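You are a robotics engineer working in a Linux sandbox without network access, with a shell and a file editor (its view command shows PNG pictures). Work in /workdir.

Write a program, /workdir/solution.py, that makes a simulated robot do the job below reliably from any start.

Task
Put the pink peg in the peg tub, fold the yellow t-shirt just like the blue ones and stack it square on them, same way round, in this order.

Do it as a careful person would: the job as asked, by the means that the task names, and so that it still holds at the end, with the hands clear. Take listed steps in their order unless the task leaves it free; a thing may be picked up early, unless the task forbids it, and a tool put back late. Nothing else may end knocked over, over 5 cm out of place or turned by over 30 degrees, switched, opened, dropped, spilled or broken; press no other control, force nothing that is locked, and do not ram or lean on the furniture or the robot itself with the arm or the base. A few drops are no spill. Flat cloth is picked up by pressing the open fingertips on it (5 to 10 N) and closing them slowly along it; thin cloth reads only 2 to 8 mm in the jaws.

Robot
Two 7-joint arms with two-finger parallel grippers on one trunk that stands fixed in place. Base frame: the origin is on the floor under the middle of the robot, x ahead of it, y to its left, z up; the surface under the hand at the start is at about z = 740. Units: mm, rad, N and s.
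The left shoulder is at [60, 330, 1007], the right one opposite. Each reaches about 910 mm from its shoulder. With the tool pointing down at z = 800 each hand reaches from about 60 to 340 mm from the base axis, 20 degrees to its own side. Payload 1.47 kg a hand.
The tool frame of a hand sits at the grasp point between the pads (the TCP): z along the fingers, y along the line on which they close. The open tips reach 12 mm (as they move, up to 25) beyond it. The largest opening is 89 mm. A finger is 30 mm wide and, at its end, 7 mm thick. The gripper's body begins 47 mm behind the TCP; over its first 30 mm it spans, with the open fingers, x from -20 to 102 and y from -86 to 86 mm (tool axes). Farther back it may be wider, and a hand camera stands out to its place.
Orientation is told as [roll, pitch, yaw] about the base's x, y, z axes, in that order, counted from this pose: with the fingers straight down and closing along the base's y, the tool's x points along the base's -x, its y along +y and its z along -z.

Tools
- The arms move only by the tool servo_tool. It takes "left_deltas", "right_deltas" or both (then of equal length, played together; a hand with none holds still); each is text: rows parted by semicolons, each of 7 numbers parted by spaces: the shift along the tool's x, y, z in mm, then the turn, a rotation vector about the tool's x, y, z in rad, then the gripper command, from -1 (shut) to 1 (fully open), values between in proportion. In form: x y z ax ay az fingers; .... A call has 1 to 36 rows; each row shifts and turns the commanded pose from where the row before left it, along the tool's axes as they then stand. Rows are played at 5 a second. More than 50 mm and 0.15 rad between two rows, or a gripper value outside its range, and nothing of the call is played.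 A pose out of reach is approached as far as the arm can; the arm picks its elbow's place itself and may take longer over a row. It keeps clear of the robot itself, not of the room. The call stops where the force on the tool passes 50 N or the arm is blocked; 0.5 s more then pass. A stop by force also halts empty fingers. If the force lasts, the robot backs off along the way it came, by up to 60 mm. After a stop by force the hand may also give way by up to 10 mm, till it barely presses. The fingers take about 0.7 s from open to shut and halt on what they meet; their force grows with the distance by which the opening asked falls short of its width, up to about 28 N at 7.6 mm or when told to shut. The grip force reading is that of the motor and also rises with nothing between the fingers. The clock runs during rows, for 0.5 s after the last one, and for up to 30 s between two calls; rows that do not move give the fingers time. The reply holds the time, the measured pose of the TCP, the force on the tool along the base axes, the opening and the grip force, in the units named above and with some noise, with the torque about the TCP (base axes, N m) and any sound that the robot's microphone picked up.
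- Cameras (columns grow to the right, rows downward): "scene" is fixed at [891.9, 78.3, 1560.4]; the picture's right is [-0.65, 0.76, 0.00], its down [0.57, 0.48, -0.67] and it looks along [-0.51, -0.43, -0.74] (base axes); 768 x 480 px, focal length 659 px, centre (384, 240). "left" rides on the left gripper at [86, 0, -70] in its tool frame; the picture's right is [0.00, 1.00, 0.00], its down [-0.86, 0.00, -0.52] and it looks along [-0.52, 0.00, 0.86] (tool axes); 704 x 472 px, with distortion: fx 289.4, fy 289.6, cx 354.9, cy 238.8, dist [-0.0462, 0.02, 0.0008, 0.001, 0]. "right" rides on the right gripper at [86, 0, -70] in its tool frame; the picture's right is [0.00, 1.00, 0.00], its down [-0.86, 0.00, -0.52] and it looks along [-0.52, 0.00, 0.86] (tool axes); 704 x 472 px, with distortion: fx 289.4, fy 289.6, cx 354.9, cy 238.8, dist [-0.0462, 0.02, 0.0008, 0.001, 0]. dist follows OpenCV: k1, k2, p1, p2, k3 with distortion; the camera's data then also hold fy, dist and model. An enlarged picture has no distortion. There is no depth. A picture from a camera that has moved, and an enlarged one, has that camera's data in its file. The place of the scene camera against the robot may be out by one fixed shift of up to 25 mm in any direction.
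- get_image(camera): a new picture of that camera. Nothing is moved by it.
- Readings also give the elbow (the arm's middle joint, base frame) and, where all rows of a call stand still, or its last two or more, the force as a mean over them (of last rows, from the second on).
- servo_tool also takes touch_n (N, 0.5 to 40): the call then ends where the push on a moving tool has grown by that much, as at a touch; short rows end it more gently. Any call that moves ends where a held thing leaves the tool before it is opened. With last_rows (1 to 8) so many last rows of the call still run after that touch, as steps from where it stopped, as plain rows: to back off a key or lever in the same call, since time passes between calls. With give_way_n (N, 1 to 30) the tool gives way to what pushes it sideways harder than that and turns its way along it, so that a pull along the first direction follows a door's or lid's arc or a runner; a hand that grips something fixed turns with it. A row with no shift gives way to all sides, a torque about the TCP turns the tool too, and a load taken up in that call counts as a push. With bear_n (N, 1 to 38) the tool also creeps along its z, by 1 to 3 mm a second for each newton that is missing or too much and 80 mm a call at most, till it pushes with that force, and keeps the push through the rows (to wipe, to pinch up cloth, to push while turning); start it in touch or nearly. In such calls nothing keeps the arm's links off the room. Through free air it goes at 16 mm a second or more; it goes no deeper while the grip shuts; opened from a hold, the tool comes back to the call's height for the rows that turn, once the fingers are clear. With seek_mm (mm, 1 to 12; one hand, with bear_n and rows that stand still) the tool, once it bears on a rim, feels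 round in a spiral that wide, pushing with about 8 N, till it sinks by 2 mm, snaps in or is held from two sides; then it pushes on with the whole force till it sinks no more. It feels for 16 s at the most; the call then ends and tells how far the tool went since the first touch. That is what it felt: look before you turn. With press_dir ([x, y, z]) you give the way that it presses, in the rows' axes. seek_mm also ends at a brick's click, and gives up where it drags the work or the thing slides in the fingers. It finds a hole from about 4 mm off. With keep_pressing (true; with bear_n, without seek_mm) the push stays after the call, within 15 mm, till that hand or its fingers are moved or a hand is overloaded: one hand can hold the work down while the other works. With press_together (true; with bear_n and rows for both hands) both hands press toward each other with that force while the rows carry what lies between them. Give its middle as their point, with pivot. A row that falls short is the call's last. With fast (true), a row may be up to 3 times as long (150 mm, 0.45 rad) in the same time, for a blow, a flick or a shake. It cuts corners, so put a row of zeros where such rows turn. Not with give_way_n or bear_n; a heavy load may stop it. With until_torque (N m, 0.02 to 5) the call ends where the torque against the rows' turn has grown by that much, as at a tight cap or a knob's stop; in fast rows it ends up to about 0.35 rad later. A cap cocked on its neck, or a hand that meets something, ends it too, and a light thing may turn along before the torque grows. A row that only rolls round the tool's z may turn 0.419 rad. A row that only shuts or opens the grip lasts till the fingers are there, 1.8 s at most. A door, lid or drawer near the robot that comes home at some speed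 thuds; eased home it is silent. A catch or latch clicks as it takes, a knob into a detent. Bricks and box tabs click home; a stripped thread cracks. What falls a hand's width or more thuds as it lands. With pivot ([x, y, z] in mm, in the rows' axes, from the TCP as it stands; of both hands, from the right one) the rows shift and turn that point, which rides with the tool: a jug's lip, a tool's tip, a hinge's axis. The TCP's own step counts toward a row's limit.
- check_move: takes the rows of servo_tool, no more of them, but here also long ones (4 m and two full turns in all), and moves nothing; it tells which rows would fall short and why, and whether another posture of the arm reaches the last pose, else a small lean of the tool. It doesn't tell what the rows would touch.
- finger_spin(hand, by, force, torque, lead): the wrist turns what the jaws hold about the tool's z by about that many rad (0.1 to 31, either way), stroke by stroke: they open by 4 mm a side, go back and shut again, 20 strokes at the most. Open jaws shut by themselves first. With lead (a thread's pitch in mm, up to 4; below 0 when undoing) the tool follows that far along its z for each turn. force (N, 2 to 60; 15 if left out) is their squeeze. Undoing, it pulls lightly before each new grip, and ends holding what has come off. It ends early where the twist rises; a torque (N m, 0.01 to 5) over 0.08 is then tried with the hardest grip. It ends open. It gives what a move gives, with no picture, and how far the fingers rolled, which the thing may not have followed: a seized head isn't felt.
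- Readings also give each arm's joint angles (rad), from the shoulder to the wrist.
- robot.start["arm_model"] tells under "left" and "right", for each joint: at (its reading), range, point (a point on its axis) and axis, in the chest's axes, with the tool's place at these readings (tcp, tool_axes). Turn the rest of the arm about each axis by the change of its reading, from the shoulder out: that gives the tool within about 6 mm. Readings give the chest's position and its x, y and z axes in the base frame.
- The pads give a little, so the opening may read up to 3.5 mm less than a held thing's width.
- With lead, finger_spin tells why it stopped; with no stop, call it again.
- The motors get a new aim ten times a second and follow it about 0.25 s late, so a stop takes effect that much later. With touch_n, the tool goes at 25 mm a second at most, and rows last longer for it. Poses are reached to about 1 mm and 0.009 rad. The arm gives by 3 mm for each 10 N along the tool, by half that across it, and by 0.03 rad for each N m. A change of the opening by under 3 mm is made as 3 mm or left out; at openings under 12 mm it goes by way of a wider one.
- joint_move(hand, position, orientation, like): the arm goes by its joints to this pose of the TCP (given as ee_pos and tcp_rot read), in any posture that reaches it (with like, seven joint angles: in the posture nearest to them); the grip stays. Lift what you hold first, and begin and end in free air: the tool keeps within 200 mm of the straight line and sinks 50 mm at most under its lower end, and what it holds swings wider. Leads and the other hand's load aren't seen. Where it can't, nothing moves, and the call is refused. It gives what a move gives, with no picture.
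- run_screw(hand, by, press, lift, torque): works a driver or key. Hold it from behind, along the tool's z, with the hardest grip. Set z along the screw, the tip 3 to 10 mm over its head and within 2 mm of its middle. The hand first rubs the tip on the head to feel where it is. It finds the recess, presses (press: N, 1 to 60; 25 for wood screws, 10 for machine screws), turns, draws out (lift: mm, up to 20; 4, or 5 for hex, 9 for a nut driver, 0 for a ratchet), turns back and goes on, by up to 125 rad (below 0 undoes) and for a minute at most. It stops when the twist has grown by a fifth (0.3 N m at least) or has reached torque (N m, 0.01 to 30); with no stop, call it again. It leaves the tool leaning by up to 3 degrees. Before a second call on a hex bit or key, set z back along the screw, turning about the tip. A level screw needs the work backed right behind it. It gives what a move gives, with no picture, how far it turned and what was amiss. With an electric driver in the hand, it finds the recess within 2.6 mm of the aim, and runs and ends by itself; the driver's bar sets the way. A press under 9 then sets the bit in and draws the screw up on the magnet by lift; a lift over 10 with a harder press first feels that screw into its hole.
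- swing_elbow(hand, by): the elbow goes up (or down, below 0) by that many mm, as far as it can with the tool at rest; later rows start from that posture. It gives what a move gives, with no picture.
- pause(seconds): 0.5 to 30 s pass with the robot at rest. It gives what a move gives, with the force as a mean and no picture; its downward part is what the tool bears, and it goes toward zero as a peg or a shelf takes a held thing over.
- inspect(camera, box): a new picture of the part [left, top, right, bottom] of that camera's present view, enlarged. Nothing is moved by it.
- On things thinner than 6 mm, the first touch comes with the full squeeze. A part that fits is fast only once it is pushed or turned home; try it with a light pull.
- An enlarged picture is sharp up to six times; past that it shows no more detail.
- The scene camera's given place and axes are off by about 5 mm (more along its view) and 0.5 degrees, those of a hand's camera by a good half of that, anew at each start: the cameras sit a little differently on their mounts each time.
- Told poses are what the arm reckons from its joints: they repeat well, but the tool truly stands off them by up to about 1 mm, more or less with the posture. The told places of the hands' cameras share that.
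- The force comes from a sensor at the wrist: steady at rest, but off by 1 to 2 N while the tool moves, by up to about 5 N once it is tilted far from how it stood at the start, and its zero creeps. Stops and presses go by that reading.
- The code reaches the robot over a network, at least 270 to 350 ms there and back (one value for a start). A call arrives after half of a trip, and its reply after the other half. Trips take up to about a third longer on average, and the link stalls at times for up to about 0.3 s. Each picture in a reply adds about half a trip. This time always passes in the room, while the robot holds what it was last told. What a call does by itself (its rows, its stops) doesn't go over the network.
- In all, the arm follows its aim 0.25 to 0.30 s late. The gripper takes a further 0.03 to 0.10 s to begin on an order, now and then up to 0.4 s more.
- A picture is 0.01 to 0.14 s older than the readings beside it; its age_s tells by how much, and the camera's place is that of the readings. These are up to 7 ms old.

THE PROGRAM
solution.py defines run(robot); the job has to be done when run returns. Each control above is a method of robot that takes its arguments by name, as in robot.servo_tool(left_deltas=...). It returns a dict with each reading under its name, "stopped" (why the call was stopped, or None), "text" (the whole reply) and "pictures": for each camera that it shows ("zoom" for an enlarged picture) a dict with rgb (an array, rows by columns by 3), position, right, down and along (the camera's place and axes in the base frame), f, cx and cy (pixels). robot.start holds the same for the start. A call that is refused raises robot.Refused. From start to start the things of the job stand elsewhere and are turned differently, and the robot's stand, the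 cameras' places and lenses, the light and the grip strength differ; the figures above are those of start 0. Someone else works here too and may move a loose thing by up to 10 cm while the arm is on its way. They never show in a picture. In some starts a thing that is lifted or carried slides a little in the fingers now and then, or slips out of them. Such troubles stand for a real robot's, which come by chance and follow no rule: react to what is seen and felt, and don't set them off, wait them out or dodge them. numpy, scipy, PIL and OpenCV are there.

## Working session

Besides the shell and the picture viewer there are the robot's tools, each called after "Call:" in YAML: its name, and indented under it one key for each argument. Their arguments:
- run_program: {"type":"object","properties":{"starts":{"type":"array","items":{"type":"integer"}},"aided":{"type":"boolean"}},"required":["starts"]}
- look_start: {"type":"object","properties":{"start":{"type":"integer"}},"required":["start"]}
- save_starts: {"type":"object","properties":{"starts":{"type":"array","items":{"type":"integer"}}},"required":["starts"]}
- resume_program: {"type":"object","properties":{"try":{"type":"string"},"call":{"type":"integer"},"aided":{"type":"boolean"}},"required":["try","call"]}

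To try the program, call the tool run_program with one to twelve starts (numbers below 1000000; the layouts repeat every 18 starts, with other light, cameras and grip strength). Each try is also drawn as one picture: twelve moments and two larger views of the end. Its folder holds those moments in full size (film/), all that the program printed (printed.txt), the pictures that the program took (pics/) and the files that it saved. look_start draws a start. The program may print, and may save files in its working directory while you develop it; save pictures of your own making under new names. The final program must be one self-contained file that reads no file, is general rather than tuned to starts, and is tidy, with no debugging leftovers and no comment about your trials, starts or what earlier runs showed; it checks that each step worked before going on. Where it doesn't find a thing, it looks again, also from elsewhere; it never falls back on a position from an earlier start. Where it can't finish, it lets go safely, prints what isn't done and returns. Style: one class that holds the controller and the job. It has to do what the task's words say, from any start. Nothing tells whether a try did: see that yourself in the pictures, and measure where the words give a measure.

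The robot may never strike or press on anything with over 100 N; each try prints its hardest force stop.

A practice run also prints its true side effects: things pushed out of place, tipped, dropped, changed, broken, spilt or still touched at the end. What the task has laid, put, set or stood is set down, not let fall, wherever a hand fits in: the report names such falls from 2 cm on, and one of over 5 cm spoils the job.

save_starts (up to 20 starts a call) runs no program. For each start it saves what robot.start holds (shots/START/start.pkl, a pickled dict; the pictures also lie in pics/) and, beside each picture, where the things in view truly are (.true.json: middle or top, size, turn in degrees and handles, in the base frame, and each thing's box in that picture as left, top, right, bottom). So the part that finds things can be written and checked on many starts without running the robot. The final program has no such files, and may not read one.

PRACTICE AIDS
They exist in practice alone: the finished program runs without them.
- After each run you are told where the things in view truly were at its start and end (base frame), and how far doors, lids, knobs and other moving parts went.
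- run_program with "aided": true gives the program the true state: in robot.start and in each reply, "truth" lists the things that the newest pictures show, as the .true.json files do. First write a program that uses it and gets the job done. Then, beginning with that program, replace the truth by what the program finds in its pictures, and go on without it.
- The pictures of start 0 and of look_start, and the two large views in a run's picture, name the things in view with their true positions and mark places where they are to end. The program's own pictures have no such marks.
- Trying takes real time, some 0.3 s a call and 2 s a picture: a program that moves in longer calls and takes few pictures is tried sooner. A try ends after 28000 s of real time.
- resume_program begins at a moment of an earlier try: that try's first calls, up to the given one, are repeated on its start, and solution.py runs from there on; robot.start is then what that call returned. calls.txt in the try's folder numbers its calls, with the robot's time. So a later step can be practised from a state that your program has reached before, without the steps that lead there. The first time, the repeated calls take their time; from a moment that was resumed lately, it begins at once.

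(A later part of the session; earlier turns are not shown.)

```bash
cd /workdir && sed -n 780,1091p dev/core.py
```

```text
    def fold_side(self, mask, frame, side, lines):
        """Folds in what lies beyond the lines, first at the hem, then at the sleeve; gives the new patch."""
        depth = 8
        for _ in range(7):
            parts = self.flap(mask, frame, side, lines, depth)
            if not parts:
                return mask
            try:
                self.carry_over(*parts[0], frame[1] + PI / 2)
            except RuntimeError as trouble:
                depth += 3
                self.recover(trouble)
            mask, _ = self.find('yellow')
        raise RuntimeError('a side of the shirt would not fold in')

    def take_in_waist(self, mask, frame, width):
        """Draws the flaps farther in where the strip bulges beyond that width; gives the new patch."""
        creases = self.sides(mask, frame, [150, 190, 230]).mean(1)
        bulges = [(side, crease) for side, crease in zip((-1, 1), creases) if side * crease > width / 2 + 5]
        for side, crease in bulges:
            try:
                self.carry_over(self.world(frame, crease - side * 34, 190),
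                                (side * width - 2 * crease) * self.along(frame[1] + PI / 2), frame[1] + PI / 2, 30)
            except RuntimeError as trouble:
                self.recover(trouble)
        return self.find('yellow')[0] if bulges else mask

    def strip_frame(self, mask, frame):
        depths = np.arange(30, 361, 10)
        frame = self.aligned(frame, depths, self.sides(mask, frame, depths).mean(0))
        self.log('  STRIP', *self.sides(mask, frame, np.arange(20, 401, 40)).round().astype(int))
        return frame

    def side_by_side(self, spots, heading, goals):
        """Pinch poses that close along heading and lean inward, more so where the hand's goal is far from it."""
        poses = {}
        for hand, side, spot, goal in zip(HANDS, (1, -1), spots, goals):
            inward = self.along(heading - side * PI / 2)
            pose = np.array([*(spot + 4 * inward), TABLE + 6, heading + PI + side * (PI / 2 - 0.1), *(0.14 * inward)])
            if not all(self.reaches(hand, self.moved(pose, xy, 30, 0)) for xy in (spot, goal)):
                pose = np.array([*(spot + 10 * inward), TABLE + 7, heading + PI - side * PI / 2, *(0.45 * inward)])
            poses[hand] = pose
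        return poses

    def end_of(self, mask, frame, u):
        """How far the patch reaches along the frame's axis, that far to its left."""
        across, up = self.local(self.points(mask), frame).T
        return up[abs(across - u) < 4].max(initial=0)

    def pinch_hem(self, mask, frame):
        """Pinches both corners of the strip's hem, each with its flap."""
        for attempt in range(4):
            spots = [self.hem_corners(mask, frame, depth + 2 * attempt)[::-1] for depth in (13, 20)]
            poses = next(filter(None, (self.pair_poses(*pair, -0.8, (0.55, 0.85)) for pair in spots)), None)
            try:
                if poses:
                    return self.pinch(poses)
                self.draw_in_reach(*spots[0])
            except RuntimeError as trouble:
                self.recover(trouble)
            mask, _ = self.find('yellow')
        raise RuntimeError('the hem would not be pinched')

    def fold_half(self, mask, frame):
        """Lays the strip's hem over on its shoulders, each corner to its mirror image; gives the strip's heading."""
        held = self.local(np.array(self.hem_corners(mask, frame)[::-1]), frame)
        landing = np.mean([self.end_of(mask, frame, u) for u in (-66, 66)]) - self.gap + held[:, 1].mean()
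        at = self.pinch_hem(mask, frame)
        half = max(np.linalg.norm(at[LEFT][:2] - at[RIGHT][:2]) / 2 + 9, 46)
        away = self.wrap(frame[1] + PI)
        ends = {h: np.array([*self.world(frame, held[:, 0].mean() - side * half, landing - v), TABLE + 22,
                             away + PI - side * PI / 2, *(0.55 * self.along(away - side * PI / 2))])
                for h, side, v in zip(HANDS, (1, -1), held[:, 1])}
        self.log('  HEM', landing, half, held.round().tolist())
        arc = [(0.3 * t + 0.35 * (1 - np.cos(PI * t)), 140 * np.sin(PI * t)) for t in np.linspace(0, 1, 11)[1:]]
        self.move(*[{**{h: at[h] + (ends[h] - at[h]) * share + z * UP for h in HANDS}, 'pace': 30} for share, z in arc])
        self.check_hold(HANDS)
        self.let_go(HANDS, self.hem_release[0], self.hem_release[1] * self.along(frame[1]), self.hem_release[2])
        self.seen['yellow'] = self.world(frame, 0, 320)[None]
        return frame[1]

    def fold(self, mask, frame, size):
        """Folds the flat shirt to the pile's size, less what its creases will settle by; gives its heading."""
        half = size[1] / 2 - np.array([15, 10])
        mask = self.fold_side(mask, frame, 1, half)
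        depths = np.arange(30, 221, 10)
        frame = self.aligned(frame, depths, self.sides(mask, frame, depths)[0] + BODY / 2)
        crease = self.sides(mask, frame, [30, 50, 70, 300, 320, 340])[1].reshape(2, 3).mean(1)
        mask = self.fold_side(mask, frame, -1, np.clip((crease - half) / 2, -10, 10) - half)
        frame = self.strip_frame(mask, frame)
        mask = self.take_in_waist(mask, frame, size[1] - 10)
        return self.fold_half(mask, self.strip_frame(mask, frame))

    # ------------------------------------------------------------------ stacking

    def find_pile(self):
        """The frame at the middle of the pile's fold edge, heading to its collar, and its length and width."""
        mask, _ = self.find('blue', TABLE + 25)
        middle, heading, length, width = self.box(self.points(mask))
        v = self.local(self.points(mask), (middle, heading))[:, 1]
        if (v > length / 2 - 25).sum() > (v < 25 - length / 2).sum():
            heading += PI
        return (middle - length / 2 * self.along(heading), self.wrap(heading)), (length, width)

    def shortfall(self, hand, pose):
        """The least shift along y, toward the hand's own side, with which it reaches the pose."""
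        for shift in np.arange(0, 151, 3) * (1 if hand == LEFT else -1):
            nearer = self.leaning(hand, pose[:2] + (0, shift), pose[2], pose[3], pose[4:])
            if nearer is not None and self.tilt(nearer) < 1.15:
                return shift
        raise RuntimeError(f'the {hand} hand does not reach the pile')

    def lies_at(self, hand, frame):
        """Whether the hand's camera still sees cloth on the table at the frame's origin."""
        view, _ = self.top_view(self.call('get_image', camera=hand)['pictures'][hand], TABLE + 3)
        mask = self.coloured(view, 'yellow')
        u, v = self.local(self.points(mask), frame).T
        share = ((abs(u) < 12) & (abs(v) < 22)).sum() * CELL ** 2 / (24 * 44)
        self.log('  LIES', hand, round(share, 2))
        return share > 0.3

    def collar_tips(self, mask, frame):
        """How far to the left of the frame's axis the collar's middle is, and how far along it its two tips are."""
        across = np.arange(-74, 75, 2)
        ends = [self.end_of(mask, frame, u) for u in across]
        middles = np.arange(-24, 25, 2)
        tips, bow = (np.interp(middles[:, None] + (-u, u), across, ends) for u in (48, 20))
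        best = np.argmax((tips - bow / 2).sum(1))
        return middles[best], tips[best]

    def take_package(self, heading, pile, leftward):
        """Pinches the folded shirt's shoulders together with the hem on them, and raises them a little.

        The hands lean, so that the outer finger slides along the table. Gives the poses, without that lean,
        that hold the shirt taut where it lay, the frame at its fold, heading away from its collar, and its length."""
        goals = [self.world(pile, u, 175) for u in (58, -58)]
        for _ in range(4):
            mask, frame, length = self.find_package(heading)
            middle, tips = self.collar_tips(mask, frame)
            width = int(np.clip(60 + 1.5 * (tips.mean() - 225), 56, 84))
            spots = [self.world(frame, middle - leftward + u, (tip + tips.mean() - width) / 2 - 8)
                     for u, tip in zip((-58, 58), tips)]
            away = (frame[0], self.wrap(frame[1] + PI))
            forward = self.along(away[1])
            poses = self.side_by_side(spots, away[1], goals)
            try:
                at = self.pinch({h: pose + (0, 0, 0.14 * width, 0, *(0.3 * forward)) for h, pose in poses.items()},
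                                width, self.creep * forward)
                self.log('  HELD', middle, tips.round(), width, self.local(np.array(spots), frame).round().tolist(), [self.now[h + '_grip_width'] for h in HANDS], [self.local(at[h][:2], frame).round().tolist() for h in HANDS])
                steps = [{**{h: self.shifted(at[h], d * forward, z) for h in HANDS}, 'pace': 20}
                         for d, z in ((0, 8), (10, 45), (50, 75))]
                self.move(*steps[1:], {'rows': 2})
                self.check_hold(HANDS)
                if not any([self.lies_at(h, (spot, frame[1])) for h, spot in zip(HANDS, spots)]):
                    for hand, side in zip(HANDS, (1, -1)):
                        u, v = self.local(poses[hand][:2], away)[0] + 2 * side, self.local(at[hand][:2], away)[1]
                        poses[hand][:3] = *self.world(away, u, v), at[hand][2]
                    return poses, away, length
                self.move(steps[1], steps[0])
                self.let_go(HANDS, 44, -15 * forward)
            except RuntimeError as trouble:
                self.recover(trouble)
        raise RuntimeError('the folded shirt would not come up whole')

    def lay_on_pile(self, steps, forward):
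        """Follows these pairs of poses; a hand that can't reach on opens, and the other one ends the work."""
        hands = list(HANDS)
        while steps:
            rows = []
            for poses in steps:
                shifts = {h: self.shortfall(h, poses[h]) for h in HANDS}
                far = max(HANDS, key=lambda h: abs(shifts[h]))
                if far in hands and abs(shifts[far]) > 27:
                    break
                rows.append({h: self.shifted(poses[h], (0, shifts[far if far in hands else h])) for h in HANDS})
            steps = steps[len(rows):]
            self.move(*[{**row, 'pace': 25} for row in rows], {'rows': 1}, hands=HANDS)
            self.check_hold(hands)
            if steps:
                hands.remove(far)
                self.move({'grip': 30}, hands=[far])
        self.snap('down')
        self.let_go(HANDS, self.release[0], self.release[1] * forward, self.release[2])

    def stack(self, heading):
        """Lifts the folded shirt by its collar end and lays it over on the pile; gives the pile."""
        pile, size = self.find_pile()
        leftward = 8 * (np.linalg.norm(self.world(pile, 58, 175) - self.shoulder[LEFT][:2]) > 890)
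        at, frame, length = self.take_package(heading, pile, leftward)
        place = (self.world(pile, leftward, 0), pile[1])
        spots = {h: self.local(at[h][:2], frame) for h in HANDS}
        held = -np.mean([v for _, v in spots.values()])
        goal = held + (size[0] - length) / 2 - 16

        def over(base, v, z, laid=0.0):
            """Each hand keeps its own distance from the fold: in height while the shirt hangs, ahead once it is laid."""
            return {h: self.moved(at[h], self.world(base, u, v - laid * (own + held)), z - (1 - laid) * (own + held),
                                  base[1] - frame[1]) for h, (u, own) in spots.items()}

        high = PILE + held + 30
        self.move({**over(frame, -80, held - 30), 'pace': 28}, {**over(frame, -60, high), 'pace': 28}, {'rows': 2})
        self.check_hold(HANDS)
        self.snap('lift')
        self.move({**over(place, -20, high), 'pace': 30}, {'rows': 5})
        path = [(-15, held - 20), *[(goal - d, z) for d, z in LAYING]]
        self.lay_on_pile([over(place, v, PILE + z, 1 - z / held) for v, z in path], self.along(pile[1]))
        return pile, size

    def on_pile(self, pile, size):
        return self.find('yellow', TABLE + PILE + 13, near=self.world(pile, 0, size[0] / 2))[0]

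    def draw_collar_out(self, pile, size):
        """Draws each shoulder on to the pile's end."""
        mask, forward = self.on_pile(pile, size), self.along(pile[1])
        for u, end in sorted(((u, self.end_of(mask, pile, u)) for u in (-52, 52)), key=lambda place: place[1]):
            self.log('  TUG', u, end, size[0] - end)
            if 8 < size[0] - end < 70:
                try:
                    self.carry_over(self.world(pile, u, end - 36), min(size[0] - end + 4, 45) * forward, pile[1], 36, 15 * forward)
                except RuntimeError as trouble:
                    self.recover(trouble)

    def pat(self, pile, places):
        """Presses the shirt on the pile flat at these places."""
        hand = RIGHT if pile[0][1] < 0 else LEFT
        self.park(RIGHT if hand == LEFT else LEFT)
        poses = [self.within_reach(hand, self.pinch_pose(hand, self.world(pile, u, v), pile[1], 0.5, TABLE + PILE)) for u, v in places]
        self.swing(hand, poses[0] + 150 * UP)
        for pose in poses:
            self.move({hand: self.pose(hand) * (1 - UP) + max(self.pose(hand)[2], pose[2] + 60) * UP, 'grip': 22},
                      {hand: pose + 60 * UP}, {hand: pose + 28 * UP, 'pace': 16})
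            self.move({hand: pose, 'pace': 5}, touch_n=12)
        self.move({hand: pose + 60 * UP}, {hand: self.backed(pose + 60 * UP, 100)})

    def find_package(self, heading):
        """The folded shirt's patch, the frame at its fold edge, heading to its collar, and its length."""
        mask, _ = self.find('yellow', TABLE + 12)
        frame = (self.points(mask).mean(0), heading)
        depths = np.arange(-80, 41, 10)
        for _ in range(2):
            frame = self.aligned(frame, depths, self.sides(mask, frame, depths).mean(0))
        u, v = self.local(self.points(mask), frame).T
        fold, collar = np.percentile(v[abs(u) < 70], (0.5, 99.5))
        width = np.median(np.diff(self.sides(mask, frame, depths), axis=0))
        self.log('  PACKAGE', self.world(frame, 0, fold).round(), round(frame[1], 2), collar - fold, width)
        return mask, (self.world(frame, 0, fold), frame[1]), collar - fold

    # ------------------------------------------------------------------ the job

    def faults(self, mask, frame, size, jut=12):
        """What keeps the patch from being a rectangle of that length and width, laid on from the frame's origin."""
        points = self.points(mask)
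        middle, heading, length, width = self.box(points)
        u, v = self.local(points, frame).T
        ends = np.percentile(self.local(points, (middle, heading)), (0, 4, 96, 100), axis=0)
        excess = {'it is not of the size of the others': np.abs((np.ptp(v), np.ptp(u)) - np.array(size)).max() - 22,
                  'its edges are off': np.abs([u.min() + size[1] / 2, u.max() - size[1] / 2, v.min(), v.max() - size[0]]).max() - 21,
                  'a part of it sticks out': np.diff(ends, axis=0)[::2].max() - 9 - jut,
                  'it is not square': max(0.84 - len(points) * CELL ** 2 / (length * width), abs(np.sin(2 * (heading - frame[1]))) - 0.26)}
        self.log('  FAULTS', np.round(list(excess.values()), 2), 'fill', round(len(points) * 4 / length / width, 2))
        return [fault for fault, amount in excess.items() if amount > 0]

    def check_package(self, heading, size):
        mask, frame, _ = self.find_package(heading)
        faults = self.faults(mask, (self.world(frame, 0, -2), frame[1]), np.add(size, (10, 8)), 17)
        if faults:
            raise RuntimeError('the shirt is folded, but ' + ' and '.join(faults))

    def check_stack(self, pile, size):
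        faults = self.faults(self.on_pile(pile, size), pile, size)
        if faults:
            raise RuntimeError('the shirt is on the pile, but ' + ' and '.join(faults))

    def put_shirt_away(self):
        """Spreads, folds and stacks the shirt; begins anew where the outcome is not neat."""
        _, size = self.find_pile()
        for remaining in reversed(range(self.attempts)):
            try:
                heading = self.fold(*self.spread(), size)
                if remaining:
                    self.check_package(heading, size)
                return self.check_stack(*self.stack(heading))
            except RuntimeError as trouble:
                if not remaining:
                    raise
                self.recover(trouble)

    def survey(self):
        for hand in HANDS:
            self.remember(*self.top_view(self.now['pictures'][hand], TABLE + 4))
        for hand in sorted(HANDS, key=lambda h: -abs(self.pose(h)[1])):
            self.park(hand)
        self.find('green', TABLE + 20)
        self.find('blue', TABLE + 25)

    def do_job(self):
        steps = [(self.survey, 'finding the things'), (self.put_peg_away, 'putting the peg in the tub'),
                 (self.put_shirt_away, 'folding and stacking the shirt'),
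                 (self.put_peg_away, 'seeing that the peg is still in the tub')]
        try:
            while steps:
                steps[0][0]()
                steps.pop(0)
        except RuntimeError as trouble:
            self.recover(trouble)
            print('not done:', '; '.join(words for _, words in steps))
        try:
            for hand in HANDS:
                self.park(hand)
        except RuntimeError as trouble:
            print('not done: parking the hands;', trouble)
```

```bash
cd /workdir && cat dev/exp.py dev/wrap.py dev/build.sh dev/ed.py; cat dev/mock.py; cat dev/res.py; ls dev; ls
```

```text
STARTS = [162, 180, 145, 147, 148, 149, 151, 152, 154, 155, 159, 160]
class Exp(Dev):
    cycles = 10; attempts = 1
    def spread(s):
        flat = super().spread(); s.log('FLAT', s.n, flat[1]); return flat
    def find_pile(s):
        p = super().find_pile(); s.log('PILE', *p); return p
    def lay_on_pile(s, *a):
        global REACH
        REACH = 643 if s.start == 180 else 634
        try: return super().lay_on_pile(*a)
        finally: REACH = 634
    def result(s, name, pile, size):
        s.faults(s.on_pile(pile, size), pile, size); s.log('RESULT', name, s.shirt()); s.snap(name, [*s.world(pile, 0, 115), 790])
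    def check_stack(s, pile, size):
        s.result('laid', pile, size)
        s.draw_collar_out(pile, size); s.result('tug', pile, size)
        mask = s.on_pile(pile, size); u, v = s.local(s.points(mask), pile).T
        near, far = np.percentile(v, (1, 99))
        s.pat(pile, [(u, near + 18) for u in (-62, -21, 21, 62)] + [(u, far - 20) for u in (58, -58)]); s.result('pat', pile, size)
def run(robot):
    s = Exp(robot); k = STARTS.index(s.start)
    s.creep = [0, 15][k % 2]; s.release = [(28, 60, 10), (44, 50, 0)][k // 2 % 2]
    s.gap, s.hem_release = [(42, (30, 35, 7)), (48, (44, 35, 0))][k % 3 == 2]
    s.log('VARIANT creep', s.creep, 'release', s.release, 'hem', s.gap, s.hem_release)
    try:
        s.do_job()
    except Exception:
        s.log('CRASH', traceback.format_exc())

# ---------------------------------------------------------------- practice wrapper
import os, re, time, pickle, traceback
class Dev(ShirtJob):
    def __init__(s, robot):
        st = robot.start
        if 'arm_model' not in st:
            st = dict(st); st['arm_model'] = pickle.load(open('/workdir/shots/0/start.pkl', 'rb'))['arm_model']
            class R:
                start = st
                def __getattr__(self, k): return getattr(robot, k)
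            super().__init__(R())
            s.grip = {h: (89 if st[h+'_grip_width'] > 80 else 0 if st[h+'_finger_force'] > 5 else st[h+'_grip_width']) for h in HANDS}
        else:
            super().__init__(robot)
        s.scene = st['pictures'].get('scene') or s.call0(robot); s.f = open('log.txt', 'w'); s.n = 0; s.t0 = time.time(); s.truth = st.get('truth'); s.k = 0; s.last = None
        s.start = int(re.search(r'start(\d+)', os.getcwd()).group(1)); s.run_no = int(os.path.basename(os.getcwd())[:3])
    def call0(s, robot): return robot.get_image(camera='scene')['pictures']['scene']
    def log(s, *a): print(*a, file=s.f, flush=True)
    def call(s, tool, **k):
        try: r = super().call(tool, **k)
        except RuntimeError as e:
            s.log('REFUSED', e); raise
        s.n += 1
        if r.get('truth'): s.truth = r['truth']
        if tool == 'check_move': s.log('#%d check' % s.n, r['text'][:400].replace('\n', ' | '))
        elif 'left_ee_pos' in r and tool != 'get_image':
            odd = [l for l in r['text'].split('\n') if not re.match(r'(time|left_|right_|chest|left joints|right joints)', l)]
            s.log('#%d %s %.0f/%.0f' % (s.n, tool[:5], time.time()-s.t0, r['time']), *['%s f%s w%.1f j%s' % (s.pose(h)[:3].round().astype(int), np.round(r[h+'_contact_force'], 1), r[h+'_grip_width'], np.round(r[h+'_joint angles'], 1)[[0, 1, 2, 6]]) for h in HANDS], [re.sub('the force on the tool changed.*', 'touch', o)[:200] for o in odd] or '')
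        return r
    def shirt(s):
        return next((t for t in s.truth or [] if t['name'].startswith('yellow')), None)
    def px(s, p): return (int((s.y1-p[1])/CELL), int((MAP_X[-1]-100-p[0])/CELL))
    def find(s, colour, *a, **k):
        mask, view = super().find(colour, *a, **k)
        s.k += 1; c = s.points(mask).mean(0); j = int(np.clip((c[1]-MAP_Y[0])/CELL, 180, len(MAP_Y)-180)); s.y1 = MAP_Y[j+179]
        s.last = np.ascontiguousarray(view[30:-50, j-180:j+180][::-1, ::-1, ::-1]); s.name = 'v%02d_%s.png' % (s.k, colour)
        t = s.shirt(); txt = '#%d' % s.n
        if colour == 'yellow':
            pickle.dump(dict(view=cv2.imencode('.png', view)[1], truth=t, edge=s.edge, n=s.n, held=getattr(s, 'held', None)), open('v%02d.pkl' % s.k, 'wb'))
            if t:
                for i, p in enumerate(t['own_corners']): cv2.putText(s.last, 'HHSS'[i], s.px(p), 0, .4, (255, 0, 0), 1)
                cv2.putText(s.last, 'N', s.px(t['neck']), 0, .4, (255, 0, 0), 1); txt += ' %.2f' % t['lies_open']
                s.log('  truth', t['own_corners'], t['neck'], t['lies_open'], t['top_z'])
        cv2.putText(s.last, txt, (4, 30), 0, .45, (255, 255, 255), 1); cv2.imwrite(s.name, s.last)
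        s.log('  FOUND', s.name, c.round(), 'area', mask.sum()*4, 'edge', s.edge)
        return mask, view
    def pinch(s, poses, *a, **k):
        if any(q is None for q in poses.values()): return super().pinch(poses, *a, **k)
        if s.last is not None:
            for h, q in poses.items():
                d = 18*s.along(q[3]+PI/2); cv2.line(s.last, s.px(q[:2]-d), s.px(q[:2]+d), (0, 255, 0) if h == LEFT else (255, 255, 255), 2)
            cv2.imwrite(s.name, s.last)
        s.log('  PINCH', {h: q.round(2).tolist() for h, q in poses.items()})
        return super().pinch(poses, *a, **k)
    def recover(s, trouble):
        s.log('  TROUBLE', trouble); return super().recover(trouble)
    cycles = 6; shot = 0
    def snap(s, name, centre=None, size=330):
        hs = [h for h in HANDS if s.grip[h] == 0]
        if centre is None:
            centre = np.mean([s.pose(h)[:3] for h in hs], 0); centre[2] = (centre[2]+TABLE)/2
        p = dict(s.scene); p.setdefault('dist', [0]*5); p.setdefault('fy', p['f'])
        u, v = s.project(p, np.array(centre, float)); r = size/2*p['f']/((np.array(centre)-p['position'])@p['along'])
        r = min(r, 235); u = np.clip(u, r, 767-r); v = np.clip(v, r, 479-r)
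        im = s.call('inspect', camera='scene', box=[int(u-r), int(v-r), int(u+r), int(v+r)])['pictures']['zoom']['rgb']
        s.shot += 1; cv2.imwrite('s%02d_%s.png' % (s.shot, name), im[..., ::-1])
    def measure(s, pile, size):
        mask, view = s.find('yellow', TABLE + 55, near=s.world(pile, 0, 115))
        u, v = s.local(s.points(mask), pile).T
        s.log('RESULT u %.0f %.0f (%.0f)  v %.0f %.0f (%.0f) fill %.2f print %s' % (u.min(), u.max(), size[1]/2, v.min(), v.max(), size[0], len(u)*4/np.ptp(u)/np.ptp(v), s.shows_print(view, pile, (10, 110))), s.shirt())
        s.snap('end', [*s.world(pile, 0, 115), 790])
cd /workdir; cat dev/core.py dev/wrap.py dev/exp.py > solution.py; python3 -m pyflakes solution.py 2>/dev/null; python3 -c "import ast;ast.parse(open('solution.py').read())"
import re
class Ed:
    def __init__(s,f='/workdir/dev/core.py'): s.f=f; s.s=open(f).read()
    def span(s,name):
        m=re.search(r'    def %s\(.*?(?=\n    def |\n    @static|\n    # -----|\n\ndef |\Z)'%name,s.s,re.S); assert m,name
        return m.start(),m.end()
    def rep(s,name,new):
        a,b=s.span(name); s.s=s.s[:a]+(new.strip('\n')+'\n' if new.strip() else '')+s.s[b+(0 if new.strip() else 1):]
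    def sub(s,a,b,n=1):
        assert s.s.count(a)==n or n==0 and a in s.s,(a,s.s.count(a)); s.s=s.s.replace(a,b)
    def save(s): open(s.f,'w').write(s.s)
import sys; sys.path.insert(0,'/workdir/dev')
from offline import *
import traceback
PILES={0:(484,-549),1:(483,-333),3:(482,-207),4:(483,-433),5:(533,-183),6:(533,-83),7:(542,-285),8:(583,-283),10:(561,-300),11:(483,-133),15:(531,23),16:(482,-33)}
EDGE={5:375,6:375,7:375,15:375,8:425}
class M(ShirtJob):
    gap=42; creep=15; release=(28,60,10); hem_release=(30,35,6)
    def collar_tips(s,m,f): return 0,np.array([226.,226.])
    def lies_at(s,*a): return False
    def __init__(s,lay):
        super().__init__(R()); s.at={h:ShirtJob.pose(s,h) for h in HANDS}; s.edge=EDGE.get(lay,325)+8; s.out=[]
        c=np.array(PILES[lay],float); s.pile=(c-(111,0),0.02)
        s.seen['blue']=s.points(s.poly(s.pile,[(-91,0),(91,0),(91,222),(-91,222)]))
        s.seen['green']=s.points(s.poly(s.pile,[(-122,252),(-2,252),(-2,336),(-122,336)]))
    def poly(s,fr,pts):
        m=np.zeros((len(MAP_X),len(MAP_Y)),np.uint8)
        q=np.array([(s.world(fr,*p)-(MAP_X[0],MAP_Y[0]))/CELL for p in pts])[:,::-1].round().astype(np.int32)
        return cv2.fillPoly(m,[q],1)
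    def pose(s,h): return s.at[h].copy()
    def log(s,*a): pass
    def snap(s,*a): pass
    def shirt(s): pass
    def check_hold(s,h): pass
    now={'left_grip_width':5,'right_grip_width':5}
    def let_go(s,hands,w=0,stroke=(0,0),rise=0):
        ShirtJob.let_go(s,hands,w,stroke,rise)
        if len(hands)==1 and w==44: s.out.append('solo %s'%s.at[hands[0]][:3].round())
    def swing(s,h,p): s.at[h]=s.within_reach(h,p)
    def move(s,*steps,**k):
        for st in steps:
            if st=={'grip':30} and k.get('hands')==[LEFT]: s.out.append('LETGO %s'%s.at[LEFT].round(1))
            for h in HANDS:
                if h in st:
                    p=s.at[h]=s.within_reach(h,st[h]); s.worst[h]=max(s.worst[h],s.tilt(p) if p[2]<860 else 0)
                    s.low=max(s.low,(s.lifted_clear(p,s.floor(p[:2]))-p)[2])
    def tell(s,name):
        s.out.append('%s %.2f/%.2f low%.0f'%(name,s.worst[LEFT],s.worst[RIGHT],s.low)); s.worst=dict.fromkeys(HANDS,0); s.low=0
    worst=None; low=0
    def glance(s,h,c,z):
        mid=(s.at[LEFT][:2]+s.at[RIGHT][:2])/2; s.seen[c]=s.points(s.poly((mid,s.head),[(-90,0),(90,0),(90,255),(-90,255)])); return 1
    def find(s,c,*a,**k): return s.mask,None
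    def find_pile(s): return s.pile,(222,182)
if __name__=='__main__':
  for lay in PILES:
    s=M(lay); s.worst=dict.fromkeys(HANDS,0)
    try:
        pl=s.shirt_place(); s.head=pl[1]; s.out.append('y%.0f th%.2f'%(pl[0][1],pl[1]))
        s.lay_away(290,{LEFT:0.1,RIGHT:PI-0.1}) if lay%2 else s.lay_away(290,{LEFT:PI-0.1,RIGHT:0.1}); s.tell('lay')
        fr=(s.world(pl,0,LENGTH),pl[1]+PI)
        half=[(156,0),(156,270),(200,250),(245,345),(155,405),(55,430),(50,442)]
        m=s.poly(fr,half+[(-u,v) for u,v in half[::-1]])
        for side in (1,-1):
            for xy,shift in s.flap(m,fr,side,(side*80,)*2,8):
                s.carry_over(xy,shift,fr[1]+PI/2)
        s.tell('sides')
        half=[(90,0),(90,418),(55,430),(50,442)]
        m=s.poly(fr,half+[(-u,v) for u,v in half[::-1]])
        s.mask=m; c=s.hem_corners(m,fr,13); s.out.append('d%.0f/%.0f'%(np.linalg.norm(c[1]-s.shoulder[LEFT][:2]),np.linalg.norm(c[0]-s.shoulder[RIGHT][:2])))
        try: hd=s.fold_half(m,fr); s.tell('half')
        except RuntimeError as e: hd=fr[1]; s.seen['yellow']=s.world(fr,0,320)[None]; s.out.append(str(e))
        s.mask=s.poly((s.seen['yellow'][0],hd),[(-92,-110),(92,-110),(92,110),(-92,110)])
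        s.stack(hd); s.tell('stack')
        s.mask=s.poly(s.pile,[(-92,-5),(92,-5),(92,200),(-92,200)]); s.draw_collar_out(s.pile,(222,182)); s.tell('tug'); s.pat(s.pile,[(u,v) for v in (16,200) for u in (-60,60)]); s.tell('pat')
    except Exception as e: s.out.append('FAIL '+traceback.format_exc().split('\n')[-2]+' in '+traceback.extract_tb(e.__traceback__)[1].name)
    print(lay,' | '.join(s.out))
import sys,re,glob; sys.path.insert(0,'/workdir/dev')
from offline import *
from numpy import array
# res.py RUN : measured results against the pile
for d in sorted(glob.glob(f'/workdir/runs/{sys.argv[1]}_start*/')):
    last=None; pile=None; E=None
    for l in open(d+'log.txt'):
        m=re.search(r'FOUND v(\d+)_yellow',l)
        if m: last=int(m.group(1))
        if l.startswith('PILE'):
            n=list(map(float,re.findall(r'-?\d+\.\d*',l))); pile=(np.array(n[:2]),n[2]); size=n[3:5]
        if 'PACKAGE' in l: E=l.split()[-2:]
        if l.startswith('RESULT'):
            v=load(d+'v%02d.pkl'%last); mask=J.patch(v['view'],'yellow'); u,w=J.local(J.points(mask),pile).T
            t=v['truth']; mid,h,L,W=J.box(J.points(mask))
            print(d.split('start')[1],'pile %.0f %.0f'%tuple(size),'pkg %.0f %.0f'%tuple(map(float,E)),'| u %.0f %.0f v %.0f %.0f'%(u.min(),u.max(),w.min(),w.max()),'ptp %.0f %.0f box %.0f %.0f fill %.2f'%(np.ptp(w),np.ptp(u),L,W,len(u)*4/L/W),
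              t and (t['top_z'],J.local(np.array(t['corners'])[:,:2],pile).round().astype(int).tolist(),'neck',J.local(np.array(t['neck'][:2]),pile).round().tolist(),t['neck'][2]))
__pycache__
att.py
build.sh
colstat.py
core.py
core_013.py
core_014.py
core_023.py
core_024.py
core_025.py
core_026.py
core_027.py
core_028.py
dbg.py
dbg2.py
ed.py
exp.py
exp_014.py
exp_023.py
exp_024.py
exp_027.py
fin.py
geo.py
lib.py
mock.py
mont.py
neat.py
offline.py
one.py
res.py
seq.py
sn.py
snaps.py
st.py
tips.py
wrap.py
dev
pics
runs
shots
solution.py
start0
```

```bash
cd /workdir && ls runs | tail -14; grep -v '^#' runs/028_start152/log.txt | cut -c1-220 | tail -40; echo; grep -v '^#' runs/028_start159/log.txt | cut -c1-220 | tail -40; cat dev/offline.py
```

```text
027_start144
027_start61
028_start145
028_start147
028_start148
028_start149
028_start151
028_start152
028_start154
028_start155
028_start159
028_start160
028_start162
028_start180
  PINCH {'left': [606.98, 179.99, 743.0, 1.96, 0.0, -0.0]}
  truth [[574.0, 163.0, 742.0], [544.0, -56.0, 747.0], [586.0, 21.0, 741.0], [556.0, 338.0, 753.0]] [597.0, 192.0, 742.0] 0.37 781.0
  FOUND v09_yellow.png [567. 143.] area 56092 edge 430.0
  PINCH {'left': [560.3, 353.73, 743.0, 3.11, 0.0, -0.0], 'right': [546.54, -39.82, 743.0, 3.11, 0.0, -0.0]}
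  truth [[573.0, 82.0, 741.0], [444.0, -148.0, 743.0], [754.0, -13.0, 754.0], [450.0, 279.0, 743.0]] [677.0, 227.0, 742.0] 0.69 771.0
  FOUND v10_yellow.png [568. 104.] area 105064 edge 430.0
  PINCH {'left': [444.56, 288.64, 743.0, 3.93, 0.0, 0.0], 'right': [749.78, -2.49, 745.47, 3.93, 0.18, 0.18]}
  truth [[738.0, 216.0, 750.0], [726.0, -49.0, 742.0], [436.0, -140.0, 746.0], [458.0, 317.0, 747.0]] [532.0, 89.0, 746.0] 0.68 774.0
  FOUND v11_yellow.png [574.  92.] area 103376 edge 430.0
  PINCH {'left': [731.0, 204.28, 743.0, 1.41, -0.0, 0.0], 'right': [730.68, -23.94, 744.99, 4.55, 0.03, 0.2]}
  truth [[893.0, 174.0, 745.0], [849.0, -123.0, 742.0], [496.0, -106.0, 741.0], [592.0, 224.0, 743.0]] [462.0, 70.0, 742.0] 0.91 777.0
  FOUND v12_yellow.png [668.  51.] area 138636 edge 430.0
FLAT 91 (array([877.9095502 ,  17.56303992]), np.float64(2.9780262706526623))
  PINCH {'right': [843.36, -118.78, 747.35, 3.08, 0.45, -0.03]}
  truth [[907.0, 158.0, 745.0], [874.0, -27.0, 755.0], [534.0, -105.0, 741.0], [602.0, 220.0, 743.0]] [469.0, 65.0, 742.0] 0.78 778.0
  FOUND v13_yellow.png [667.  66.] area 119064 edge 430.0
  PINCH {'right': [545.85, -115.44, 743.0, 2.98, 0.0, -0.0]}
  truth [[905.0, 158.0, 745.0], [873.0, -26.0, 756.0], [556.0, 60.0, 754.0], [602.0, 220.0, 743.0]] [471.0, 57.0, 742.0] 0.65 781.0
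  FOUND v14_yellow.png [684.  86.] area 99072 edge 430.0
  PINCH {'left': [895.02, 153.07, 749.05, 2.97, 0.64, -0.11]}
  truth [[890.0, 44.0, 758.0], [882.0, -6.0, 755.0], [564.0, 64.0, 754.0], [628.0, 203.0, 743.0]] [479.0, 62.0, 742.0] 0.53 782.0
  FOUND v15_yellow.png [675.  76.] area 81196 edge 430.0
  PINCH {'left': [601.12, 225.04, 743.0, 2.97, 0.0, -0.0]}
  truth [[887.0, 40.0, 751.0], [882.0, -6.0, 755.0], [562.0, 49.0, 755.0], [602.0, 98.0, 754.0]] [481.0, 61.0, 742.0] 0.45 781.0
  FOUND v16_yellow.png [686.  55.] area 69020 edge 430.0
  STRIP [-77 -78 -83 -88 -91 -91 -87 -82 -77 -76] [68 77 89 90 87 85 86 83 80 75]
  STRIP [-76 -78 -83 -88 -91 -90 -87 -82 -78 -77] [69 78 89 90 87 85 86 83 80 75]
  TROUBLE a pose is out of the left arm's reach
  truth [[887.0, 40.0, 751.0], [882.0, -6.0, 755.0], [562.0, 49.0, 755.0], [602.0, 98.0, 754.0]] [481.0, 61.0, 742.0] 0.45 781.0
  FOUND v17_yellow.png [686.  55.] area 68924 edge 430.0
  TROUBLE a pose is out of the left arm's reach
  truth [[887.0, 40.0, 751.0], [882.0, -6.0, 755.0], [562.0, 49.0, 755.0], [602.0, 98.0, 754.0]] [481.0, 61.0, 742.0] 0.45 781.0
  FOUND v18_yellow.png [686.  55.] area 68888 edge 430.0
  TROUBLE a pose is out of the left arm's reach
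  truth [[887.0, 40.0, 751.0], [882.0, -6.0, 755.0], [562.0, 49.0, 755.0], [602.0, 98.0, 754.0]] [481.0, 61.0, 742.0] 0.45 781.0
  FOUND v19_yellow.png [687.  55.] area 68932 edge 430.0
  TROUBLE a pose is out of the left arm's reach
  truth [[887.0, 40.0, 751.0], [882.0, -6.0, 755.0], [562.0, 49.0, 755.0], [602.0, 98.0, 754.0]] [481.0, 61.0, 742.0] 0.45 781.0
  FOUND v20_yellow.png [686.  55.] area 68968 edge 430.0
  TROUBLE the hem would not be pinched

  STRIP [-79 -82 -84 -87 -88 -89 -90 -86 -78 -70] [70 81 88 90 90 86 84 82 81 78]
  PINCH {'left': [643.23, 242.04, 743.0, 2.91, 0.0, -0.0]}
  truth [[854.0, 258.0, 756.0], [835.0, 249.0, 755.0], [589.0, 271.0, 765.0], [556.0, 318.0, 762.0]] [459.0, 341.0, 742.0] 0.47 778.0
  FOUND v19_yellow.png [661. 295.] area 67024 edge 386.0
  STRIP [-77 -80 -81 -85 -86 -87 -89 -85 -77 -68] [74 81 86 86 83 85 85 84 82 78]
  PINCH {'left': [852.2, 208.71, 746.89, 3.14, 0.4, -0.0]}
  truth [[816.0, 197.0, 754.0], [769.0, 178.0, 759.0], [587.0, 270.0, 764.0], [557.0, 318.0, 762.0]] [461.0, 344.0, 742.0] 0.44 787.0
  FOUND v20_yellow.png [646. 285.] area 62932 edge 386.0
  PINCH {'left': [838.26, 228.68, 748.23, 2.11, 0.28, -0.47], 'right': [778.86, 170.86, 750.51, 3.61, 0.76, 0.39]}
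  HEM 333.5465240739829 46 [[-51.0, -14.0], [44.0, -15.0]]
  FOUND v21_blue.png [530.  27.] area 36204 edge 392.0
PILE (array([422.88186281,  23.0723824 ]), np.float64(0.03844258885486074)) (217.6083526611328, 177.4841766357422)
  truth [[443.0, 381.0, 768.0], [446.0, 315.0, 783.0], [555.0, 267.0, 758.0], [527.0, 325.0, 760.0]] [437.0, 355.0, 743.0] 0.24 790.0
  FOUND v22_yellow.png [530. 318.] area 32904 edge 390.0
  PACKAGE [620. 289.] 2.84 196.8930545917223 179.77443846043482
  PINCH {'left': [485.15, 406.44, 753.84, 4.31, 0.25, -0.22], 'right': [449.53, 304.4, 753.84, 1.37, 0.33, 0.05]}
  HELD -18 [197. 205.] 56 [[-76.0, 163.0], [40.0, 167.0]] [7.1, 8.1] [[-72.0, 160.0], [31.0, 161.0]]
  LIES left 0.0
  LIES right 0.0
  truth [[626.0, 70.0, 815.0], [651.0, -5.0, 804.0], [486.0, -20.0, 795.0], [485.0, 36.0, 790.0]] [606.0, 43.0, 807.0] 0.25 835.0
  FOUND v23_yellow.png [534.  21.] area 34392 edge 398.0
  FAULTS [-1.285e+01 -8.620e+00  4.400e+00 -1.000e-02] fill 0.85
RESULT laid {'name': 'yellow t-shirt', 'centre': [519.0, 19.0, 798.0], 'corners': [[449.0, -81.0, 800.0], [646.0, -33.0, 802.0], [626.0, 102.0, 802.0], [429.0, 96.0, 812.0]], 'top_z': 835.0, 'own_corners': [[626.0, 70.0,
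  truth [[626.0, 70.0, 815.0], [651.0, -5.0, 804.0], [486.0, -20.0, 795.0], [485.0, 36.0, 790.0]] [606.0, 43.0, 807.0] 0.25 835.0
  FOUND v24_yellow.png [534.  21.] area 34388 edge 398.0
  TUG 52 209.30675156503798 8.301601096094828
  PINCH {'left': [594.06, 81.69, 785.0, 1.61, 0.0, -0.0]}
  TUG -52 225.37179672311544 -7.763444061982625
  truth [[637.0, 67.0, 799.0], [655.0, -7.0, 801.0], [491.0, -14.0, 793.0], [490.0, 39.0, 791.0]] [618.0, 42.0, 807.0] 0.24 832.0
  FOUND v25_yellow.png [541.  23.] area 34404 edge 398.0
  FAULTS [-12.01  -1.71   2.13  -0.03] fill 0.87
RESULT tug {'name': 'yellow t-shirt', 'centre': [527.0, 22.0, 798.0], 'corners': [[454.0, -76.0, 807.0], [648.0, -35.0, 800.0], [640.0, 105.0, 790.0], [439.0, 99.0, 805.0]], 'top_z': 832.0, 'own_corners': [[637.0, 67.0, 
  truth [[637.0, 67.0, 799.0], [655.0, -7.0, 801.0], [491.0, -14.0, 793.0], [490.0, 39.0, 791.0]] [618.0, 42.0, 807.0] 0.24 832.0
  FOUND v26_yellow.png [541.  23.] area 34400 edge 398.0
  truth [[639.0, 70.0, 800.0], [658.0, -10.0, 787.0], [490.0, -16.0, 791.0], [491.0, 38.0, 790.0]] [616.0, 41.0, 803.0] 0.26 816.0
  FOUND v27_yellow.png [540.  22.] area 35368 edge 398.0
  FAULTS [-14.01  -4.78  -0.58  -0.03] fill 0.87
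RESULT pat {'name': 'yellow t-shirt', 'centre': [525.0, 20.0, 795.0], 'corners': [[448.0, -76.0, 791.0], [653.0, -38.0, 796.0], [641.0, 103.0, 789.0], [429.0, 96.0, 796.0]], 'top_z': 816.0, 'own_corners': [[639.0, 70.0, 
  FOUND v28_green.png [721. -42.] area 11184 edge 398.0
  FOUND v29_pink.png [724. -35.] area 860 edge 398.0
import cv2,json,numpy as np,sys,pickle,glob
sys.path.insert(0,'/workdir/dev'); import core; from core import *
class R: start=pickle.load(open('/workdir/shots/0/start.pkl','rb'))
J=ShirtJob(R())
def pic(f):
    d=json.load(open(f.replace('.png','.json'))); d['rgb']=cv2.imread(f)[...,::-1].copy()
    d.setdefault('dist',[0]*5); d.setdefault('fy',d['f']); return d
def load(f):
    d=pickle.load(open(f,'rb')); d['view']=cv2.imdecode(d['view'],1); return d
```

```bash
cd /workdir && python3 dev/res.py 028; python3 dev/mock.py
```

```text
145/ pile 221 180 pkg 223 192 | u -92 98 v 12 213 ptp 201 190 box 201 189 fill 0.93 (825.0, [[-90, 22], [-81, 201], [87, 199], [92, 22]], 'neck', [14.0, 181.0], 809.0)
145/ pile 221 180 pkg 223 192 | u -89 100 v 27 242 ptp 215 189 box 214 189 fill 0.88 (834.0, [[-87, 41], [-60, 230], [60, 243], [90, 38]], 'neck', [13.0, 230.0], 796.0)
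145/ pile 221 180 pkg 223 192 | u -92 100 v 22 240 ptp 217 192 box 217 192 fill 0.89 (819.0, [[-88, 31], [-61, 231], [75, 230], [98, 39]], 'neck', [14.0, 232.0], 791.0)
147/ pile 221 181 pkg 220 183 | u -90 98 v 12 209 ptp 197 188 box 194 190 fill 0.94 (832.0, [[-80, 11], [-78, 201], [90, 190], [91, 8]], 'neck', [14.0, 179.0], 814.0)
147/ pile 221 181 pkg 220 183 | u -92 92 v 35 247 ptp 213 184 box 210 185 fill 0.86 (839.0, [[-77, 32], [-80, 205], [83, 216], [90, 36]], 'neck', [24.0, 228.0], 779.0)
147/ pile 221 181 pkg 220 183 | u -92 94 v 31 249 ptp 218 186 box 217 187 fill 0.86 (821.0, [[-79, 26], [-80, 206], [88, 219], [87, 27]], 'neck', [23.0, 228.0], 772.0)
148/ pile 220 181 pkg 213 184 | u -91 100 v 11 239 ptp 227 190 box 224 185 fill 0.88 (828.0, [[-69, 224], [73, 216], [97, 24], [-77, 10]], 'neck', [-13.0, 191.0], 810.0)
148/ pile 220 181 pkg 213 184 | u -91 100 v 11 239 ptp 227 190 box 224 184 fill 0.88 (828.0, [[-69, 224], [73, 216], [97, 24], [-77, 10]], 'neck', [-13.0, 191.0], 810.0)
148/ pile 220 181 pkg 213 184 | u -91 94 v 7 237 ptp 229 184 box 230 178 fill 0.92 (822.0, [[-84, 208], [74, 219], [93, 17], [-78, 5]], 'neck', [-12.0, 190.0], 799.0)
149/ pile 221 180 pkg 218 189 | u -102 94 v -17 195 ptp 213 197 box 210 193 fill 0.93 (823.0, [[-102, 10], [-89, 191], [90, 181], [81, -11]], 'neck', [4.0, 187.0], 792.0)
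149/ pile 221 180 pkg 218 189 | u -102 96 v 7 243 ptp 237 197 box 222 200 fill 0.84 (830.0, [[-100, 38], [-37, 249], [54, 233], [82, 17]], 'neck', [6.0, 229.0], 783.0)
149/ pile 221 180 pkg 218 189 | u -100 94 v 1 241 ptp 240 194 box 228 200 fill 0.84 (818.0, [[-101, 31], [-38, 247], [53, 235], [78, 9]], 'neck', [7.0, 228.0], 783.0)
151/ pile 220 180 pkg 212 192 | u -103 101 v 4 222 ptp 217 204 box 210 197 fill 0.90 (828.0, [[-104, 24], [-70, 225], [88, 189], [77, 9]], 'neck', [6.0, 185.0], 794.0)
151/ pile 220 180 pkg 212 192 | u -100 100 v 21 225 ptp 204 200 box 206 198 fill 0.89 (829.0, [[-99, 28], [-77, 225], [87, 201], [84, 25]], 'neck', [1.0, 201.0], 793.0)
151/ pile 220 180 pkg 212 192 | u -101 101 v 13 225 ptp 213 201 box 209 200 fill 0.91 (819.0, [[-100, 23], [-77, 228], [88, 202], [80, 17]], 'neck', [3.0, 199.0], 791.0)
154/ pile 221 181 pkg 208 185 | u -96 97 v 9 225 ptp 216 192 box 212 192 fill 0.92 (827.0, [[-92, 16], [-82, 227], [77, 211], [91, 17]], 'neck', [-5.0, 168.0], 810.0)
154/ pile 221 181 pkg 208 185 | u -93 99 v 15 227 ptp 211 192 box 211 191 fill 0.94 (821.0, [[-88, 19], [-84, 227], [80, 224], [98, 30]], 'neck', [-4.0, 211.0], 795.0)
154/ pile 221 181 pkg 208 185 | u -95 99 v 15 229 ptp 214 193 box 214 193 fill 0.94 (817.0, [[-88, 18], [-87, 226], [82, 225], [94, 25]], 'neck', [-1.0, 210.0], 792.0)
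155/ pile 225 183 pkg 214 194 | u -105 99 v 6 224 ptp 218 204 box 216 205 fill 0.93 (821.0, [[-96, 9], [-84, 201], [90, 207], [92, 10]], 'neck', [-11.0, 193.0], 795.0)
155/ pile 225 183 pkg 214 194 | u -105 99 v 6 224 ptp 218 204 box 216 205 fill 0.92 (821.0, [[-96, 9], [-84, 201], [90, 207], [92, 10]], 'neck', [-11.0, 193.0], 795.0)
155/ pile 225 183 pkg 214 194 | u -106 99 v 2 224 ptp 223 205 box 222 206 fill 0.93 (816.0, [[-96, 7], [-86, 201], [91, 207], [90, 6]], 'neck', [-11.0, 191.0], 789.0)
159/ pile 218 177 pkg 197 180 | u -101 86 v 7 230 ptp 223 187 box 217 186 fill 0.85 (835.0, [[-105, 22], [-65, 221], [71, 206], [73, 9]], 'neck', [13.0, 184.0], 807.0)
159/ pile 218 177 pkg 197 180 | u -97 90 v 19 234 ptp 215 187 box 210 189 fill 0.87 (832.0, [[-100, 27], [-67, 223], [74, 220], [75, 19]], 'neck', [11.0, 196.0], 807.0)
159/ pile 218 177 pkg 197 180 | u -99 87 v 11 234 ptp 222 185 box 215 189 fill 0.87 (816.0, [[-100, 21], [-70, 228], [71, 221], [73, 9]], 'neck', [10.0, 194.0], 803.0)
160/ pile 222 182 pkg 240 192 | u -115 104 v 4 225 ptp 221 219 box 220 204 fill 0.85 (839.0, [[-109, 30], [-62, 208], [81, 186], [88, 1]], 'neck', [10.0, 167.0], 809.0)
160/ pile 222 182 pkg 240 192 | u -109 109 v 22 253 ptp 231 218 box 227 218 fill 0.81 (822.0, [[-104, 31], [-46, 233], [80, 217], [103, 24]], 'neck', [26.0, 231.0], 783.0)
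160/ pile 222 182 pkg 240 192 | u -107 107 v 18 247 ptp 230 214 box 223 214 fill 0.85 (816.0, [[-103, 28], [-46, 236], [82, 222], [104, 20]], 'neck', [21.0, 232.0], 777.0)
162/ pile 222 180 pkg 214 187 | u -108 88 v -6 216 ptp 222 196 box 216 186 fill 0.90 (831.0, [[-105, 19], [-80, 209], [82, 182], [69, 3]], 'neck', [-18.0, 178.0], 795.0)
162/ pile 222 180 pkg 214 187 | u -104 90 v 4 218 ptp 214 194 box 210 192 fill 0.89 (831.0, [[-97, 15], [-85, 212], [84, 180], [78, 24]], 'neck', [-13.0, 191.0], 793.0)
162/ pile 222 180 pkg 214 187 | u -104 89 v 4 218 ptp 214 193 box 211 188 fill 0.91 (821.0, [[-99, 12], [-88, 213], [86, 181], [69, 10]], 'neck', [-12.0, 191.0], 793.0)
180/ pile 224 183 pkg 220 193 | u -90 100 v 6 224 ptp 218 190 box 220 184 fill 0.91 (827.0, [[-76, 17], [-79, 206], [87, 211], [100, 16]], 'neck', [7.0, 195.0], 805.0)
180/ pile 224 183 pkg 220 193 | u -90 100 v 6 224 ptp 218 190 box 220 184 fill 0.91 (827.0, [[-76, 17], [-79, 206], [87, 211], [100, 16]], 'neck', [7.0, 195.0], 805.0)
180/ pile 224 183 pkg 220 193 | u -90 95 v 2 223 ptp 221 185 box 222 182 fill 0.94 (821.0, [[-73, 9], [-85, 212], [93, 210], [99, 13]], 'neck', [14.0, 194.0], 802.0)
0 y0 th0.00 | lay 0.10/0.10 low0 | sides 0.20/0.20 low0 | d741/742 | half 0.55/0.55 low0 | LETGO [ 4.844e+02 -4.509e+02  8.435e+02  1.600e+00  2.000e-01 -9.000e-01] | stack 1.01/0.33 low0 | tug 0.00/0.00 low0 | pat 0.00/0.00 low0
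1 y32 th0.00 | lay 0.05/0.10 low0 | sides 0.15/0.29 low0 | d731/753 | half 0.55/0.55 low0 | stack 0.54/0.33 low0 | tug 0.00/0.00 low0 | pat 0.00/0.00 low0
3 y158 th0.00 | lay 0.00/0.30 low0 | sides 0.25/0.00 low0 | d702/810 | half 0.55/0.55 low0 | stack 0.33/0.33 low0 | tug 0.00/0.00 low0 | pat 0.00/0.00 low0
4 y0 th0.00 | lay 0.10/0.10 low0 | sides 0.20/0.20 low0 | d741/742 | half 0.55/0.55 low0 | stack 0.96/0.33 low0 | tug 0.00/0.00 low0 | pat 0.00/0.00 low0
5 y182 th-0.25 | lay 0.40/0.25 low0 | sides 0.40/0.62 low0 | d791/806 | half 0.55/0.55 low0 | stack 0.33/0.33 low0 | tug 0.00/0.00 low0 | pat 0.00/0.00 low0
6 y282 th-0.30 | lay 0.35/0.35 low0 | sides 0.40/0.00 low0 | d776/839 | half 0.55/0.65 low0 | stack 0.33/0.33 low0 | tug 0.00/0.00 low0 | pat 0.00/0.00 low0
7 y80 th-0.05 | lay 0.25/0.35 low0 | sides 0.35/0.59 low0 | d779/810 | half 0.55/0.55 low0 | stack 0.57/0.33 low0 | tug 0.00/0.00 low0 | pat 0.00/0.00 low0
8 y82 th-0.10 | lay 0.55/0.50 low0 | sides 0.70/0.92 low0 | d836/847 | half 0.70/0.75 low0 | stack 0.69/0.33 low0 | tug 0.00/0.00 low0 | pat 0.00/0.00 low0
10 y66 th0.00 | lay 0.05/0.15 low0 | sides 0.10/0.34 low0 | d721/767 | half 0.55/0.55 low0 | stack 0.65/0.33 low0 | tug 0.00/0.00 low0 | pat 0.00/0.00 low0
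11 y232 th-0.15 | lay 0.10/0.25 low0 | sides 0.20/0.00 low0 | d719/812 | half 0.55/0.55 low0 | stack 0.33/0.33 low0 | tug 0.00/0.00 low0 | pat 0.00/0.00 low0
15 y388 th-0.30 | lay 0.40/0.60 low0 | sides 0.40/0.00 low0 | d769/896 | the hem would not be pinched | stack 0.33/0.37 low0 | tug 0.00/0.00 low0 | pat 0.00/0.00 low0
16 y332 th-0.30 | lay 0.15/0.25 low0 | sides 0.15/0.00 low0 | d721/823 | half 0.55/0.55 low0 | stack 0.33/0.33 low0 | tug 0.00/0.00 low0 | pat 0.00/0.00 low0
```

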